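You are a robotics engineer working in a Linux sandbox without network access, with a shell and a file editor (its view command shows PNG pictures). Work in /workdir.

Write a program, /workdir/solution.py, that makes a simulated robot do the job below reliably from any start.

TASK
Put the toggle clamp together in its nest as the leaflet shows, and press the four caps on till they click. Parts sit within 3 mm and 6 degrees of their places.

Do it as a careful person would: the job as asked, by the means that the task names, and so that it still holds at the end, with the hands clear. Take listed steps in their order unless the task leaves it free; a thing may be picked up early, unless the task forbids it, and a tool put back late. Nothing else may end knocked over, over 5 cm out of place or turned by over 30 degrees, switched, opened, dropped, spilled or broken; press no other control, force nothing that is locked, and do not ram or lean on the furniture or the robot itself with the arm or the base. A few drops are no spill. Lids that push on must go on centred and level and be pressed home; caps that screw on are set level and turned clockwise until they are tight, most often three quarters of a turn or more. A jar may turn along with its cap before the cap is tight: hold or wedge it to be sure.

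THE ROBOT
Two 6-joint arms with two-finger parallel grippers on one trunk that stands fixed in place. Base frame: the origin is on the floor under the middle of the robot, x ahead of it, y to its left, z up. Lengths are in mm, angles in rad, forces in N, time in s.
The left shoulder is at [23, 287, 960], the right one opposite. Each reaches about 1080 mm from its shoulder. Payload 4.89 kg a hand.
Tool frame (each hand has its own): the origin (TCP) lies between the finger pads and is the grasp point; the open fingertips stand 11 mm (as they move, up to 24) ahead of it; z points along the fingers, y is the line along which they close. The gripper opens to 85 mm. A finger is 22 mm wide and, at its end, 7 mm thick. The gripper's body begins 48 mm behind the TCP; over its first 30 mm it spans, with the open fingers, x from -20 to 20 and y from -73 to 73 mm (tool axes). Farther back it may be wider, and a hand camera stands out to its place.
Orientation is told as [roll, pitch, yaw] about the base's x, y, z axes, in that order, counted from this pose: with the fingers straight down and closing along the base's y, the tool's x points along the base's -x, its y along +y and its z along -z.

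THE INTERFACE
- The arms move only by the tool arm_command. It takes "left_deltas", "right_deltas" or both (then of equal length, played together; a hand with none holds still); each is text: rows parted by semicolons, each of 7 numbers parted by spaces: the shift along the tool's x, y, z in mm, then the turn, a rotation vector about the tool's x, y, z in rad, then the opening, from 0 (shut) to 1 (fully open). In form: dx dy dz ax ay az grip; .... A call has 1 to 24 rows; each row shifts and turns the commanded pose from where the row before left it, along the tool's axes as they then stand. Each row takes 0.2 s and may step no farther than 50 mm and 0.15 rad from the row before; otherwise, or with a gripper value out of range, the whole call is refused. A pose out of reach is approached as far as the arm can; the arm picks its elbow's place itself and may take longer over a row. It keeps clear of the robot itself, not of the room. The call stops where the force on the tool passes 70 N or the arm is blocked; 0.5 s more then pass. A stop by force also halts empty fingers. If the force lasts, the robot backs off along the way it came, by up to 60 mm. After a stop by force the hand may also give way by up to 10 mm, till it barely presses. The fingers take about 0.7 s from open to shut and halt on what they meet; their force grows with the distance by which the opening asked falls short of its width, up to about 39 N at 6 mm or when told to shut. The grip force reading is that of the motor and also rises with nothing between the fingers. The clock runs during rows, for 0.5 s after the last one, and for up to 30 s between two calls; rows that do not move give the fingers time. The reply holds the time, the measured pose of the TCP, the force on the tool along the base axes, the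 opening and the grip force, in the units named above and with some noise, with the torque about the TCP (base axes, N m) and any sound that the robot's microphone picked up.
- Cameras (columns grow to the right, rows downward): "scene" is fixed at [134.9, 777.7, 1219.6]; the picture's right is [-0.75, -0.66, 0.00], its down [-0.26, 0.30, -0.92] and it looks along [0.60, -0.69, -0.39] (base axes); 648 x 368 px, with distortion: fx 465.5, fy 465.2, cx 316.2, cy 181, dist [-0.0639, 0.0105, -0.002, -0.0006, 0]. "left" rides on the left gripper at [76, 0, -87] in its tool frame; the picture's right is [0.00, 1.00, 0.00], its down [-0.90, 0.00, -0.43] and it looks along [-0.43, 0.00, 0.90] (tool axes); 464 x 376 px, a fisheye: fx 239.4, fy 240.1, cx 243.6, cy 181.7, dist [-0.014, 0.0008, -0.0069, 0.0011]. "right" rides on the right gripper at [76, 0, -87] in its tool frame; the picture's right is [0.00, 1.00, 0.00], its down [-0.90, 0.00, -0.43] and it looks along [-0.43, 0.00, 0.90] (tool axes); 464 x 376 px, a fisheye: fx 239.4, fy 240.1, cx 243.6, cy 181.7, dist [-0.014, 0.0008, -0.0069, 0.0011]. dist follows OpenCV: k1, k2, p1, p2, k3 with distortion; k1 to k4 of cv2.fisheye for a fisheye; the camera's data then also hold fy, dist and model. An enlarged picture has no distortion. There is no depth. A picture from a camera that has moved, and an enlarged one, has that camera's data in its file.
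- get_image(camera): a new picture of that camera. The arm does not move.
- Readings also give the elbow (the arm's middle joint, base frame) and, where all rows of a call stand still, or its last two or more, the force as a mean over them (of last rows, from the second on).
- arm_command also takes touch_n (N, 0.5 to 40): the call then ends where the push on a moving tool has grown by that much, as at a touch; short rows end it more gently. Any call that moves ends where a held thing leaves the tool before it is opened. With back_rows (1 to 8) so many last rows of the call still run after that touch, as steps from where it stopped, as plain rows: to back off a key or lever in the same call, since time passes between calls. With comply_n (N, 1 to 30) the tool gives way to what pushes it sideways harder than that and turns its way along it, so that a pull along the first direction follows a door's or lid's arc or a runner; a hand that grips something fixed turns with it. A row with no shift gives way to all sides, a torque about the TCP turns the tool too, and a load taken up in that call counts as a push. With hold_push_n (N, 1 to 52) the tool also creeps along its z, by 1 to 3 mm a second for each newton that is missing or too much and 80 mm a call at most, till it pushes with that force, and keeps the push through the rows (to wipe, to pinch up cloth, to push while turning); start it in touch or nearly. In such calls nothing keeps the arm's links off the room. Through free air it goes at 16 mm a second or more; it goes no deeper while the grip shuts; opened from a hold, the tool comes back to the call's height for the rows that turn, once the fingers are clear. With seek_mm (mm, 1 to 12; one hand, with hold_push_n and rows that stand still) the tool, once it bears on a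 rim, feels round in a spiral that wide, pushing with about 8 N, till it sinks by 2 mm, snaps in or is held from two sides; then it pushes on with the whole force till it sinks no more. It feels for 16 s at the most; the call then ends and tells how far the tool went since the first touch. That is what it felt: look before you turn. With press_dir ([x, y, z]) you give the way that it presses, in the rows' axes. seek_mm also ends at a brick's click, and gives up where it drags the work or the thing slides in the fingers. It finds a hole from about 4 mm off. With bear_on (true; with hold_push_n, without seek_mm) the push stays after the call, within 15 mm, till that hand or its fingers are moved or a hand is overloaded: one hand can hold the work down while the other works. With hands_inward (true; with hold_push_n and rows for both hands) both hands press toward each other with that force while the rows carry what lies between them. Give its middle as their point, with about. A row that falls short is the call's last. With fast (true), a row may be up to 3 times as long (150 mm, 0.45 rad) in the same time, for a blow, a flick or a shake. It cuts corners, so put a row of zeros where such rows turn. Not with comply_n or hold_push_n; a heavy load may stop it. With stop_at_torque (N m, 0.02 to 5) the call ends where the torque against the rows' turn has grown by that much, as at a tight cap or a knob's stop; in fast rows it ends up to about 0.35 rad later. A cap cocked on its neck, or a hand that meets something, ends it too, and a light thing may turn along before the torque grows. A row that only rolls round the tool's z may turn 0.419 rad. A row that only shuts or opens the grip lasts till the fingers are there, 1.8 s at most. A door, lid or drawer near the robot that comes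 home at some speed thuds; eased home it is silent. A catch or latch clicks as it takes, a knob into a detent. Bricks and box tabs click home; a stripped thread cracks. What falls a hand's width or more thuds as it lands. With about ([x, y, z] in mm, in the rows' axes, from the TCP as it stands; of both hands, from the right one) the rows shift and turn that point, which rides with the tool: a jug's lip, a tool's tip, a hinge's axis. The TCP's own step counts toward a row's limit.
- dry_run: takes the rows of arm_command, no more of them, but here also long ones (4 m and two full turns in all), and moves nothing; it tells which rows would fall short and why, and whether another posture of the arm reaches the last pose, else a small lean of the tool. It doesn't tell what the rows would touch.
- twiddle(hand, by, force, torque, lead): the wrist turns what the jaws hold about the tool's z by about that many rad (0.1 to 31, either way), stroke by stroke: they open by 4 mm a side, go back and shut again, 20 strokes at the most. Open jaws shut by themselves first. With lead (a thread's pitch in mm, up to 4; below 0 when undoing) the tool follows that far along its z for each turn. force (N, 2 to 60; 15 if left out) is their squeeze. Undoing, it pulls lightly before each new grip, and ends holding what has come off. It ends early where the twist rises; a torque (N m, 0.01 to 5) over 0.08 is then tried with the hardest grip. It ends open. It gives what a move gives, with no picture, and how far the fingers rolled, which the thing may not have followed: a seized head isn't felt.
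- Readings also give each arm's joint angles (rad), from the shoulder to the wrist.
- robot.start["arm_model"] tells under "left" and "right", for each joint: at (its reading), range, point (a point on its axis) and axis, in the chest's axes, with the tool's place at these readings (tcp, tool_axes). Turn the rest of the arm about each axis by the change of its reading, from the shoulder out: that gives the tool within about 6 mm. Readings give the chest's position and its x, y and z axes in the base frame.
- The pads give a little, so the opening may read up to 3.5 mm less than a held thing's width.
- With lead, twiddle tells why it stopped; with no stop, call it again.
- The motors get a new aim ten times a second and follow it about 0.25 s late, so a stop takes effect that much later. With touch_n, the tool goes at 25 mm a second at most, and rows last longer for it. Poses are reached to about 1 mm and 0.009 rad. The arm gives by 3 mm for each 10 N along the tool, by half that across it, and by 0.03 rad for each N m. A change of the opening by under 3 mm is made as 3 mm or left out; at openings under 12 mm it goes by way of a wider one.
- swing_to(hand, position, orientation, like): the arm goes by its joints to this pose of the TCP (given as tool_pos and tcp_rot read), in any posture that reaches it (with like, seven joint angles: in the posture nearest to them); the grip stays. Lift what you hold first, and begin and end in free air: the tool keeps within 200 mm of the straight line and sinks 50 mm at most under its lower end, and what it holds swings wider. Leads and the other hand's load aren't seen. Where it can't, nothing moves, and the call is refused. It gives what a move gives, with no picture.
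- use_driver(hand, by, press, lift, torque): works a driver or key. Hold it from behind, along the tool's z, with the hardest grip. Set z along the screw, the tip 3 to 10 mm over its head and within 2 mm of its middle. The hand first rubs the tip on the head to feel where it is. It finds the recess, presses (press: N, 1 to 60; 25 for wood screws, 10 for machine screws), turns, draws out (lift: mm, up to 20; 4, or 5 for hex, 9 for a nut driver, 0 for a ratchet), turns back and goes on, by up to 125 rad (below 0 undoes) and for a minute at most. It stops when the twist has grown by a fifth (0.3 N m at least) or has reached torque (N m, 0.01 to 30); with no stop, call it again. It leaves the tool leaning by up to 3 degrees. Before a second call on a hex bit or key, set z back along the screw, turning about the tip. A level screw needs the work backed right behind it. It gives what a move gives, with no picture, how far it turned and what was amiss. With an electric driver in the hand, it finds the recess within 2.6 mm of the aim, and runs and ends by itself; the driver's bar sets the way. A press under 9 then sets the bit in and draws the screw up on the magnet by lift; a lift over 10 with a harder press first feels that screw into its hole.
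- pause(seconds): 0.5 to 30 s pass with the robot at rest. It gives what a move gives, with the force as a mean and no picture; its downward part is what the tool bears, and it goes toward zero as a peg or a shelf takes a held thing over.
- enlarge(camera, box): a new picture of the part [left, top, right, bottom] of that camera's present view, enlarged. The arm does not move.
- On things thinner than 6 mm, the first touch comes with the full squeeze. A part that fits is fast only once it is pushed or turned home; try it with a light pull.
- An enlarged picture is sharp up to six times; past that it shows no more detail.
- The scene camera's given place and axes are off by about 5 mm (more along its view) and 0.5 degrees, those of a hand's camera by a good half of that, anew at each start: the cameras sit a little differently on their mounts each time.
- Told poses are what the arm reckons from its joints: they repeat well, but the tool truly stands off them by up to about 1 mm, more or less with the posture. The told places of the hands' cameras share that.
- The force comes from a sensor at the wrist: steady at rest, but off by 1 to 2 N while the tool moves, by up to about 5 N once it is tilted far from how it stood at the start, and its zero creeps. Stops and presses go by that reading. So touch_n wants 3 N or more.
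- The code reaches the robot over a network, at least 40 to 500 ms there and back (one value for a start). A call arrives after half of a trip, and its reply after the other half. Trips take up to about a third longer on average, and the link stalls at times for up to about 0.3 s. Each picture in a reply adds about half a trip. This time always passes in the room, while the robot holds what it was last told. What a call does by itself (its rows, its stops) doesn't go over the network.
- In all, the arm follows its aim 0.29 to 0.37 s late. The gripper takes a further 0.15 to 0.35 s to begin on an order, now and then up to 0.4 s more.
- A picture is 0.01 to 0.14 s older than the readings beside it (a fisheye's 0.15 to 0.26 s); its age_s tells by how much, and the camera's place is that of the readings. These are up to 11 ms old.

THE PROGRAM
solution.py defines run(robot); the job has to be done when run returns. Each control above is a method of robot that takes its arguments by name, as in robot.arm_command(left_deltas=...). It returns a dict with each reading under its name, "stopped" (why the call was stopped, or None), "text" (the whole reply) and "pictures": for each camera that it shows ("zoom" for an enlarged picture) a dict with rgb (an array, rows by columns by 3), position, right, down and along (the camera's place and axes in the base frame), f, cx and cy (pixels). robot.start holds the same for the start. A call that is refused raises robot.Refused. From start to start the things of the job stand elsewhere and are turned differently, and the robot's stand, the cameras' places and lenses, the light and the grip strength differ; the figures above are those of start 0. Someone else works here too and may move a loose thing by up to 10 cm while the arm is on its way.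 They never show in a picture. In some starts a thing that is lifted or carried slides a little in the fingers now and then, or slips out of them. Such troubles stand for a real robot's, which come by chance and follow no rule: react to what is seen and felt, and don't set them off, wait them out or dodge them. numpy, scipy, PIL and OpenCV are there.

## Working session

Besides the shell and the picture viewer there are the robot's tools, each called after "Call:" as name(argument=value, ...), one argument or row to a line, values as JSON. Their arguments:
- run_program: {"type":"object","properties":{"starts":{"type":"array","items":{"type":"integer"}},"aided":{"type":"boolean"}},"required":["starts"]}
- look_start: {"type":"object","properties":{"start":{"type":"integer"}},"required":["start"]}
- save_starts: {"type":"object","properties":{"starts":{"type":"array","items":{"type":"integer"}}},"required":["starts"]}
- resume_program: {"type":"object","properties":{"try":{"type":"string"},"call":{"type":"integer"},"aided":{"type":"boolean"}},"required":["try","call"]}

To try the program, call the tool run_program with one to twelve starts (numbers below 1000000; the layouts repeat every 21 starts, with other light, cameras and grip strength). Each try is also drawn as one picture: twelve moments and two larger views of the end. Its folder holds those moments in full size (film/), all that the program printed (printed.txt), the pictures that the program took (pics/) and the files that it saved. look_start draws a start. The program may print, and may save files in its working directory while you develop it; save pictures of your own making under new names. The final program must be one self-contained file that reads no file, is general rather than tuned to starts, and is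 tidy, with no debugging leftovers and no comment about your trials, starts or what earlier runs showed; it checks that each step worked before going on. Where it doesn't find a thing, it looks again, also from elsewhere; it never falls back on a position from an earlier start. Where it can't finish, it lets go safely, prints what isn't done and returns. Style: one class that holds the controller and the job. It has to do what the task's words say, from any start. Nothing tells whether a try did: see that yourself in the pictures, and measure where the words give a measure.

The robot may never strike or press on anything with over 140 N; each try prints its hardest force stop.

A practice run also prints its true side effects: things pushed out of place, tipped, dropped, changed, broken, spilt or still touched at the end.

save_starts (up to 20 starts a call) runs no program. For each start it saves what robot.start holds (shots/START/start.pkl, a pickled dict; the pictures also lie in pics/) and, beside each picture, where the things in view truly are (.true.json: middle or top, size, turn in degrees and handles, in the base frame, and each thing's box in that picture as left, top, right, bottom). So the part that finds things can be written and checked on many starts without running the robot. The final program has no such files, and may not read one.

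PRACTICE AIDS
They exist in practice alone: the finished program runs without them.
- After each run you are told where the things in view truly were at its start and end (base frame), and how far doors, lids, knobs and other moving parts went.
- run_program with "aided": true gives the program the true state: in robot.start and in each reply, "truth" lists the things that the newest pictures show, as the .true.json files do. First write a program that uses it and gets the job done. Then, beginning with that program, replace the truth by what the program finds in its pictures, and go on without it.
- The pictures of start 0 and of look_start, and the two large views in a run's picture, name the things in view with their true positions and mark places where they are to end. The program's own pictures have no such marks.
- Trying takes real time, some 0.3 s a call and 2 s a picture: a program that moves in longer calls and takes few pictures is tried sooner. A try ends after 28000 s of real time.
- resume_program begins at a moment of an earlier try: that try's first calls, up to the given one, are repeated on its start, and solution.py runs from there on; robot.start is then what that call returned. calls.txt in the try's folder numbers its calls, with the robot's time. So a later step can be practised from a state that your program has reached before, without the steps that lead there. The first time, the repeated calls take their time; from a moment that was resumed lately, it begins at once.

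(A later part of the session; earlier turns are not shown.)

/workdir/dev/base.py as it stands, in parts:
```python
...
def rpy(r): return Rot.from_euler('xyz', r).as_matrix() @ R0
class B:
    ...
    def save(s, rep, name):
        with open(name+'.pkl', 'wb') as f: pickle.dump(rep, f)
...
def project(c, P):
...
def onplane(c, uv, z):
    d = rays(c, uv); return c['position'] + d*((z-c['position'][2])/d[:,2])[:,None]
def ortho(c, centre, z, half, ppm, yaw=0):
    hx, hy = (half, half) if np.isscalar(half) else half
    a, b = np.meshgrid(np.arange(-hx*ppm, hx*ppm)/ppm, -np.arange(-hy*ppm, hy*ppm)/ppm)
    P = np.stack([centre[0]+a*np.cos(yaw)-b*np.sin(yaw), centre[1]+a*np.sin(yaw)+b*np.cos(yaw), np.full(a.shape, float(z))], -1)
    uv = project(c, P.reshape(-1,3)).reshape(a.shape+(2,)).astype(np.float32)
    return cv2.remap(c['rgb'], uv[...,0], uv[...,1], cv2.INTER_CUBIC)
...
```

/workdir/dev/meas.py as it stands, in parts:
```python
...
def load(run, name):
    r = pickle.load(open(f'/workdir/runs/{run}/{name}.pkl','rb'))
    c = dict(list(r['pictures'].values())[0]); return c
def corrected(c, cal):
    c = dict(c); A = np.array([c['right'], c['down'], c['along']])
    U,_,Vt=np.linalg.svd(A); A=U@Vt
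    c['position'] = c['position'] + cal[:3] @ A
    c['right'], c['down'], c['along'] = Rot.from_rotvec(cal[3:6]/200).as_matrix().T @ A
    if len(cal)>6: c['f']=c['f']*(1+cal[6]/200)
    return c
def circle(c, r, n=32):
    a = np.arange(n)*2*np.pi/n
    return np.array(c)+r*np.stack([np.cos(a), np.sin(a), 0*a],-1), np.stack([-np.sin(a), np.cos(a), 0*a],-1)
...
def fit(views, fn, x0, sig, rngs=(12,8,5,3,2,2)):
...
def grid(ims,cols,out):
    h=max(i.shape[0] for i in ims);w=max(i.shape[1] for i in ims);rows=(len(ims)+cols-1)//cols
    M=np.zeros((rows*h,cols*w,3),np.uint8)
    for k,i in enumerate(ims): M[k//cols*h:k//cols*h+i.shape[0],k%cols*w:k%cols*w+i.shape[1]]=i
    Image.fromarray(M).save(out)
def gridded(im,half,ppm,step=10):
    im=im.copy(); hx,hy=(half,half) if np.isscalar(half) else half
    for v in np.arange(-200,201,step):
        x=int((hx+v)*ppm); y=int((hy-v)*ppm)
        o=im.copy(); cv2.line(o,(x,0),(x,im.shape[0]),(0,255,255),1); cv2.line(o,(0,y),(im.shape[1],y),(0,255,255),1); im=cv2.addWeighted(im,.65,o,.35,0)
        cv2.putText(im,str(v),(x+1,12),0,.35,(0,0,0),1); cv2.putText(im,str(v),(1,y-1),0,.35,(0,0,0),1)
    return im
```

View /tmp/a.png

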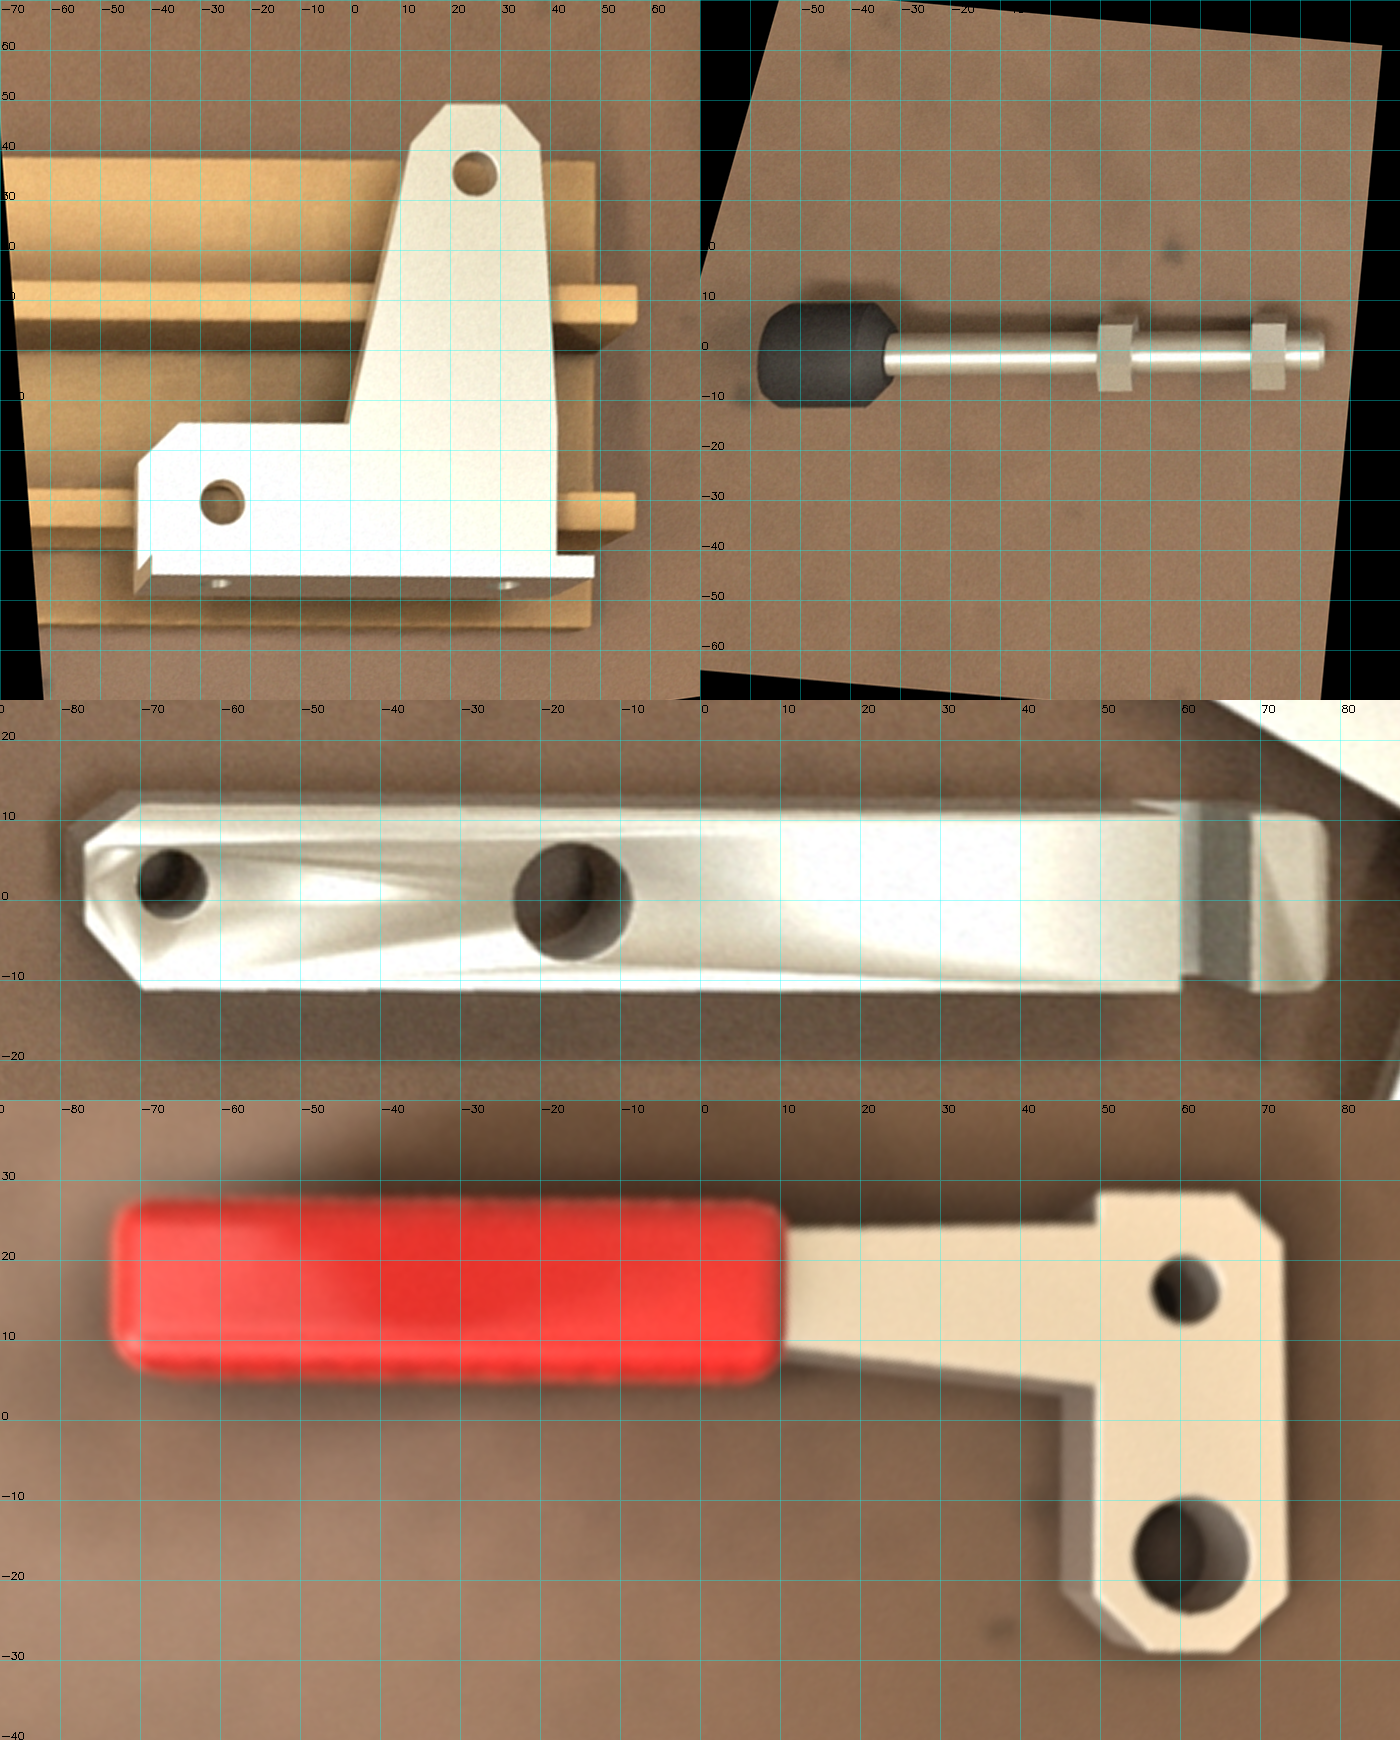

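```bash
cd /workdir
cat > /tmp/t.py <<'EOF'
exec(open('/workdir/dev/meas.py').read())
ims=[]
for s in (0,5,6,11,17,9):
    d=pickle.load(open(f'shots/{s}/start.pkl','rb'))
    for k in ('scene','left','right'):
        ims.append(gridded(ortho(d['pictures'][k],[750,-200],740,(1000,550),.28,-np.pi/2),(1000,550),.28,200))
grid(ims,3,'/tmp/a.png')
EOF
python3 /tmp/t.py
```

```text
(no output)
```

View /tmp/a.png

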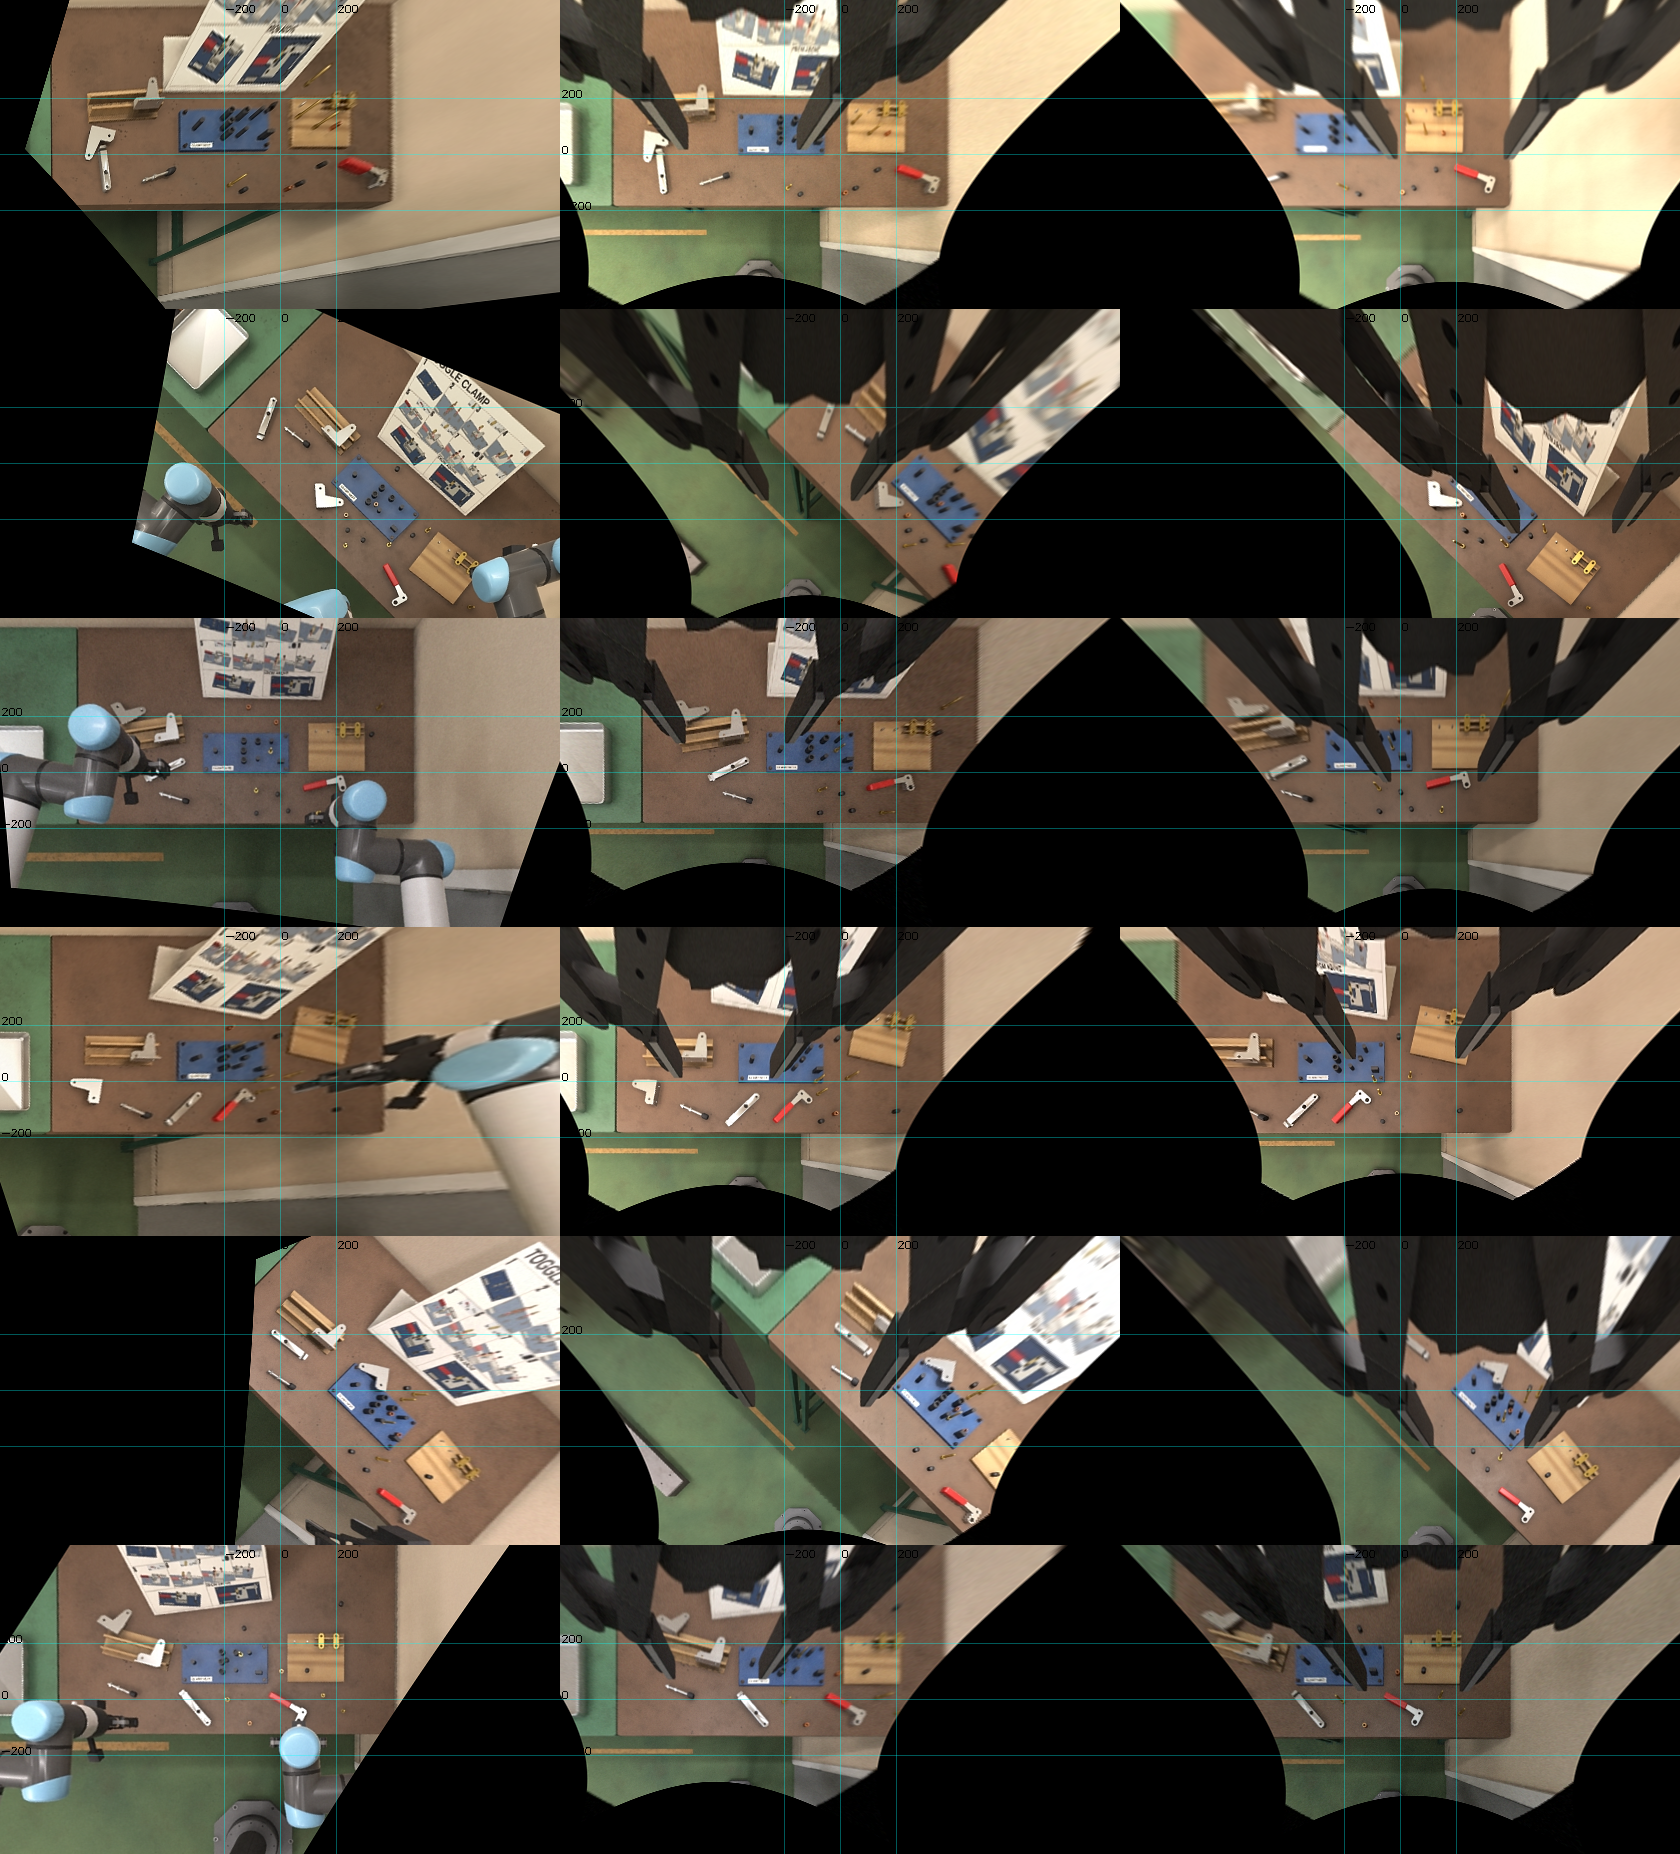

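```bash
cd /workdir; cat > /tmp/t.py <<'EOF'
exec(open('/workdir/dev/meas.py').read())
np.set_printoptions(precision=2,suppress=True,linewidth=150)
cR=np.load('dev/calR.npy'); cL=np.load('dev/calL.npy')
def plane(c,o,ea,eb,half,ppm):
    hx,hy=half
    a, b = np.meshgrid(np.arange(-hx*ppm, hx*ppm)/ppm, -np.arange(-hy*ppm, hy*ppm)/ppm)
    P=np.array(o)+a[...,None]*ea+b[...,None]*eb
    uv = project(c, P.reshape(-1,3)).reshape(a.shape+(2,)).astype(np.float32)
    return cv2.remap(c['rgb'], uv[...,0], uv[...,1], cv2.INTER_CUBIC)
ims=[]
for n,ax in (('g0',0),('g1',1),('g2',1)):
    r=pickle.load(open(f'runs/006_start0/{n}.pkl','rb')); c=corrected(r['pictures']['zoom'],cL); R=rpy(r['state']['right_tcp_rot']); p=np.array(r['state']['right_tool_pos'])
    ims.append(gridded(plane(c,p-R[:,2]*70,R[:,ax],R[:,2],(110,105),2.6),(110,105),2.6,20)); print(r['state']['right_gripper_width'])
Rr=lambda n:corrected(load('005_start0',n),cR);L=lambda n:corrected(load('005_start0',n),cL)
im2=[]
for n,P in (('pin1',[818,-292,748]),('bush1',[816,-354,748]),('cap1',[693,-327,740])):
    c=Rr(n); c0=Rr(n[:-1]+'0'); h={'p':37,'b':12,'c':11}[n[0]]; r={'p':2.3,'b':7,'c':8}[n[0]]
    x=fit([Rr(n[:-1]+k) for k in '012'],lambda x,v:(v,*circle(x[:3],x[3])),[P[0],P[1],P[2]+h,r],np.full(4,3.),(12,8,5,3,2)); print(n,x)
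    d=np.r_[x[:2],P[2]]-c['position']; e=np.array([-d[1],d[0],0]); e/=np.linalg.norm(e)
    im2.append(gridded(plane(c,np.r_[x[:2],P[2]+20],e,np.array([0,0,1.]),(13,32),9),(13,32),9,5))
im2.append(gridded(ortho(Rr('board'),[840,-310],748,(110,105),2.6,-np.pi/2),(110,105),2.6,20))
im2.append(gridded(ortho(L('rest'),[915,366],744,(130,70),2.3,np.radians(-86)),(130,70),2.3,20))
top=np.hstack(ims); M=np.zeros((546+576,1900,3),np.uint8); M[:546,:top.shape[1]]=top; x=0
for i in im2: M[546:546+i.shape[0],x:x+i.shape[1]]=i; x+=i.shape[1]
Image.fromarray(M).save('/tmp/a.png')
def tri(obs):
    f=lambda P: np.concatenate([project(c,P)[0]-u for c,u in obs])
    r=least_squares(f,[1000,0,860.]); return r.x, np.abs(r.fun).max()
s=load('003_start0','z0'); l=corrected(load('003_start0','l1'),cL)
print('leaflet',onplane(l,[(338,138),(106,139)],742), onplane(s,[(250,360),(524,254),(147,313)],742))
print(tri([(s,(134,80)),(l,(339,308))]), tri([(s,(250,360)),(l,(338,138))]),tri([(s,(524,254)),(l,(106,139))]))
EOF
python3 /tmp/t.py
```

```text
85.3
85.3
21.3
median res 0.22429319080818688
pin1 [ 818.34 -292.22  785.18    2.26]
median res 0.20413444000590553
bush1 [ 816.47 -354.43  760.44    6.54]
median res 0.5073200230017274
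cap1 [ 693.63 -327.17  751.83    8.  ]
leaflet [[ 967.84  219.04  742.  ]
 [ 963.12 -209.91  742.  ]] [[ 974.89  217.06  742.  ]
 [ 964.61 -198.85  742.  ]
 [1159.92  220.28  742.  ]]
(array([1116.8 ,  221.27, 1007.56]), np.float64(0.9174656416814173)) (array([969.75, 219.92, 743.89]), np.float64(1.5183226941304042)) (array([ 975.49, -214.68,  734.13]), np.float64(1.8192823514316956))
```

View /tmp/a.png

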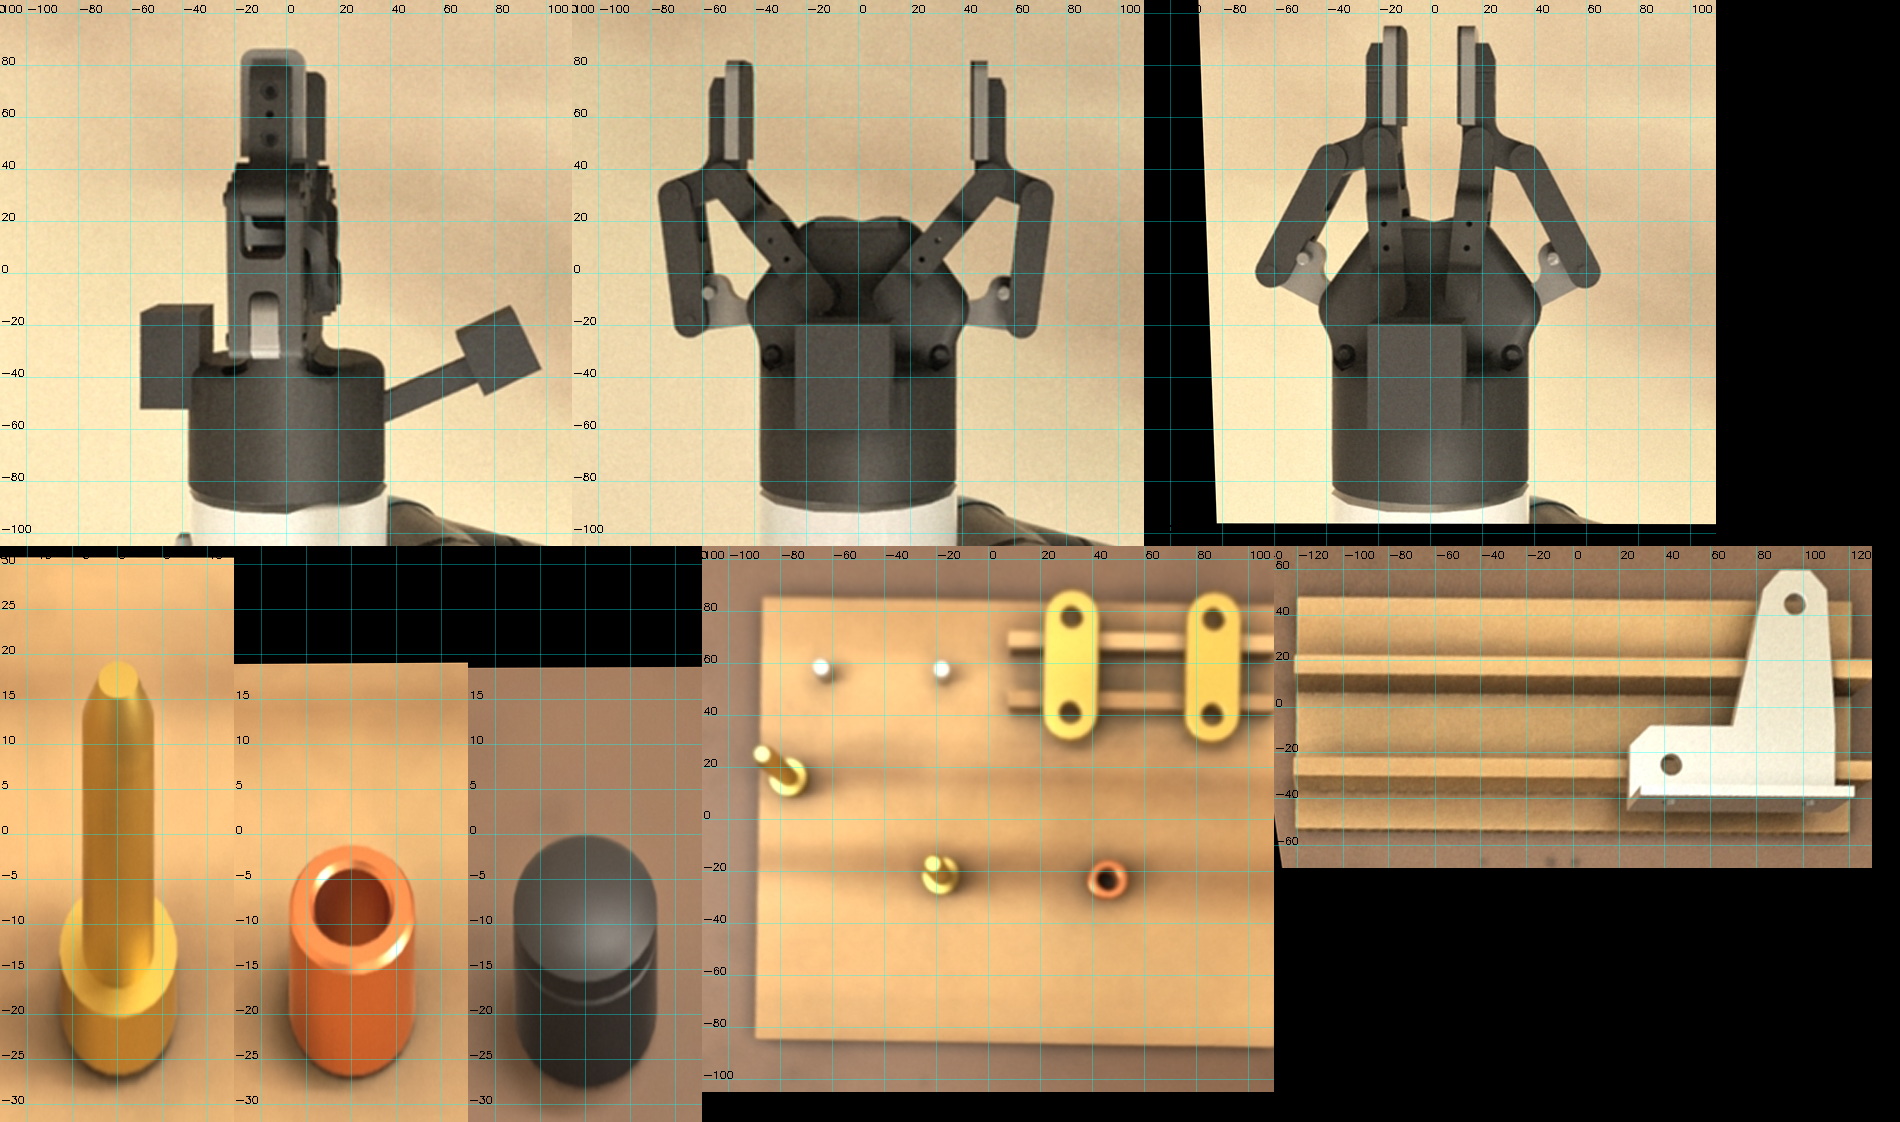

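```bash
cd /workdir; cat > /tmp/t.py <<'EOF'
exec(open('/workdir/dev/meas.py').read())
cR=np.load('dev/calR.npy'); cL=np.load('dev/calL.npy')
ims=[ortho(corrected(load(r,n),c),[890,-150],748,30,6,-np.pi/2) for r,n,c in [('006_start0','n8',cR),('006_start0','n9',cR),('006_start0','n10',cR),('005_start0','nall',cL),('005_start0','board',cR)]]
grid(ims,5,'/tmp/a.png')
import json
for s in range(20):
    print(s,[len(json.load(open(f'shots/{s}/pics/000_{c}.true.json'))['things']) for c in ('scene','left','right')],end='; ')
EOF
python3 /tmp/t.py
```

```text
0 [16, 16, 16]; 1 [16, 16, 16]; 2 [16, 16, 16]; 3 [16, 16, 16]; 4 [16, 16, 16]; 5 [16, 16, 16]; 6 [16, 16, 16]; 7 [16, 16, 16]; 8 [16, 16, 16]; 9 [16, 16, 16]; 10 [16, 16, 16]; 11 [16, 16, 16]; 12 [16, 16, 16]; 13 [16, 16, 16]; 14 [16, 16, 16]; 15 [16, 16, 16]; 16 [16, 16, 16]; 17 [16, 16, 16]; 18 [16, 16, 16]; 19 [16, 16, 16]; 
```

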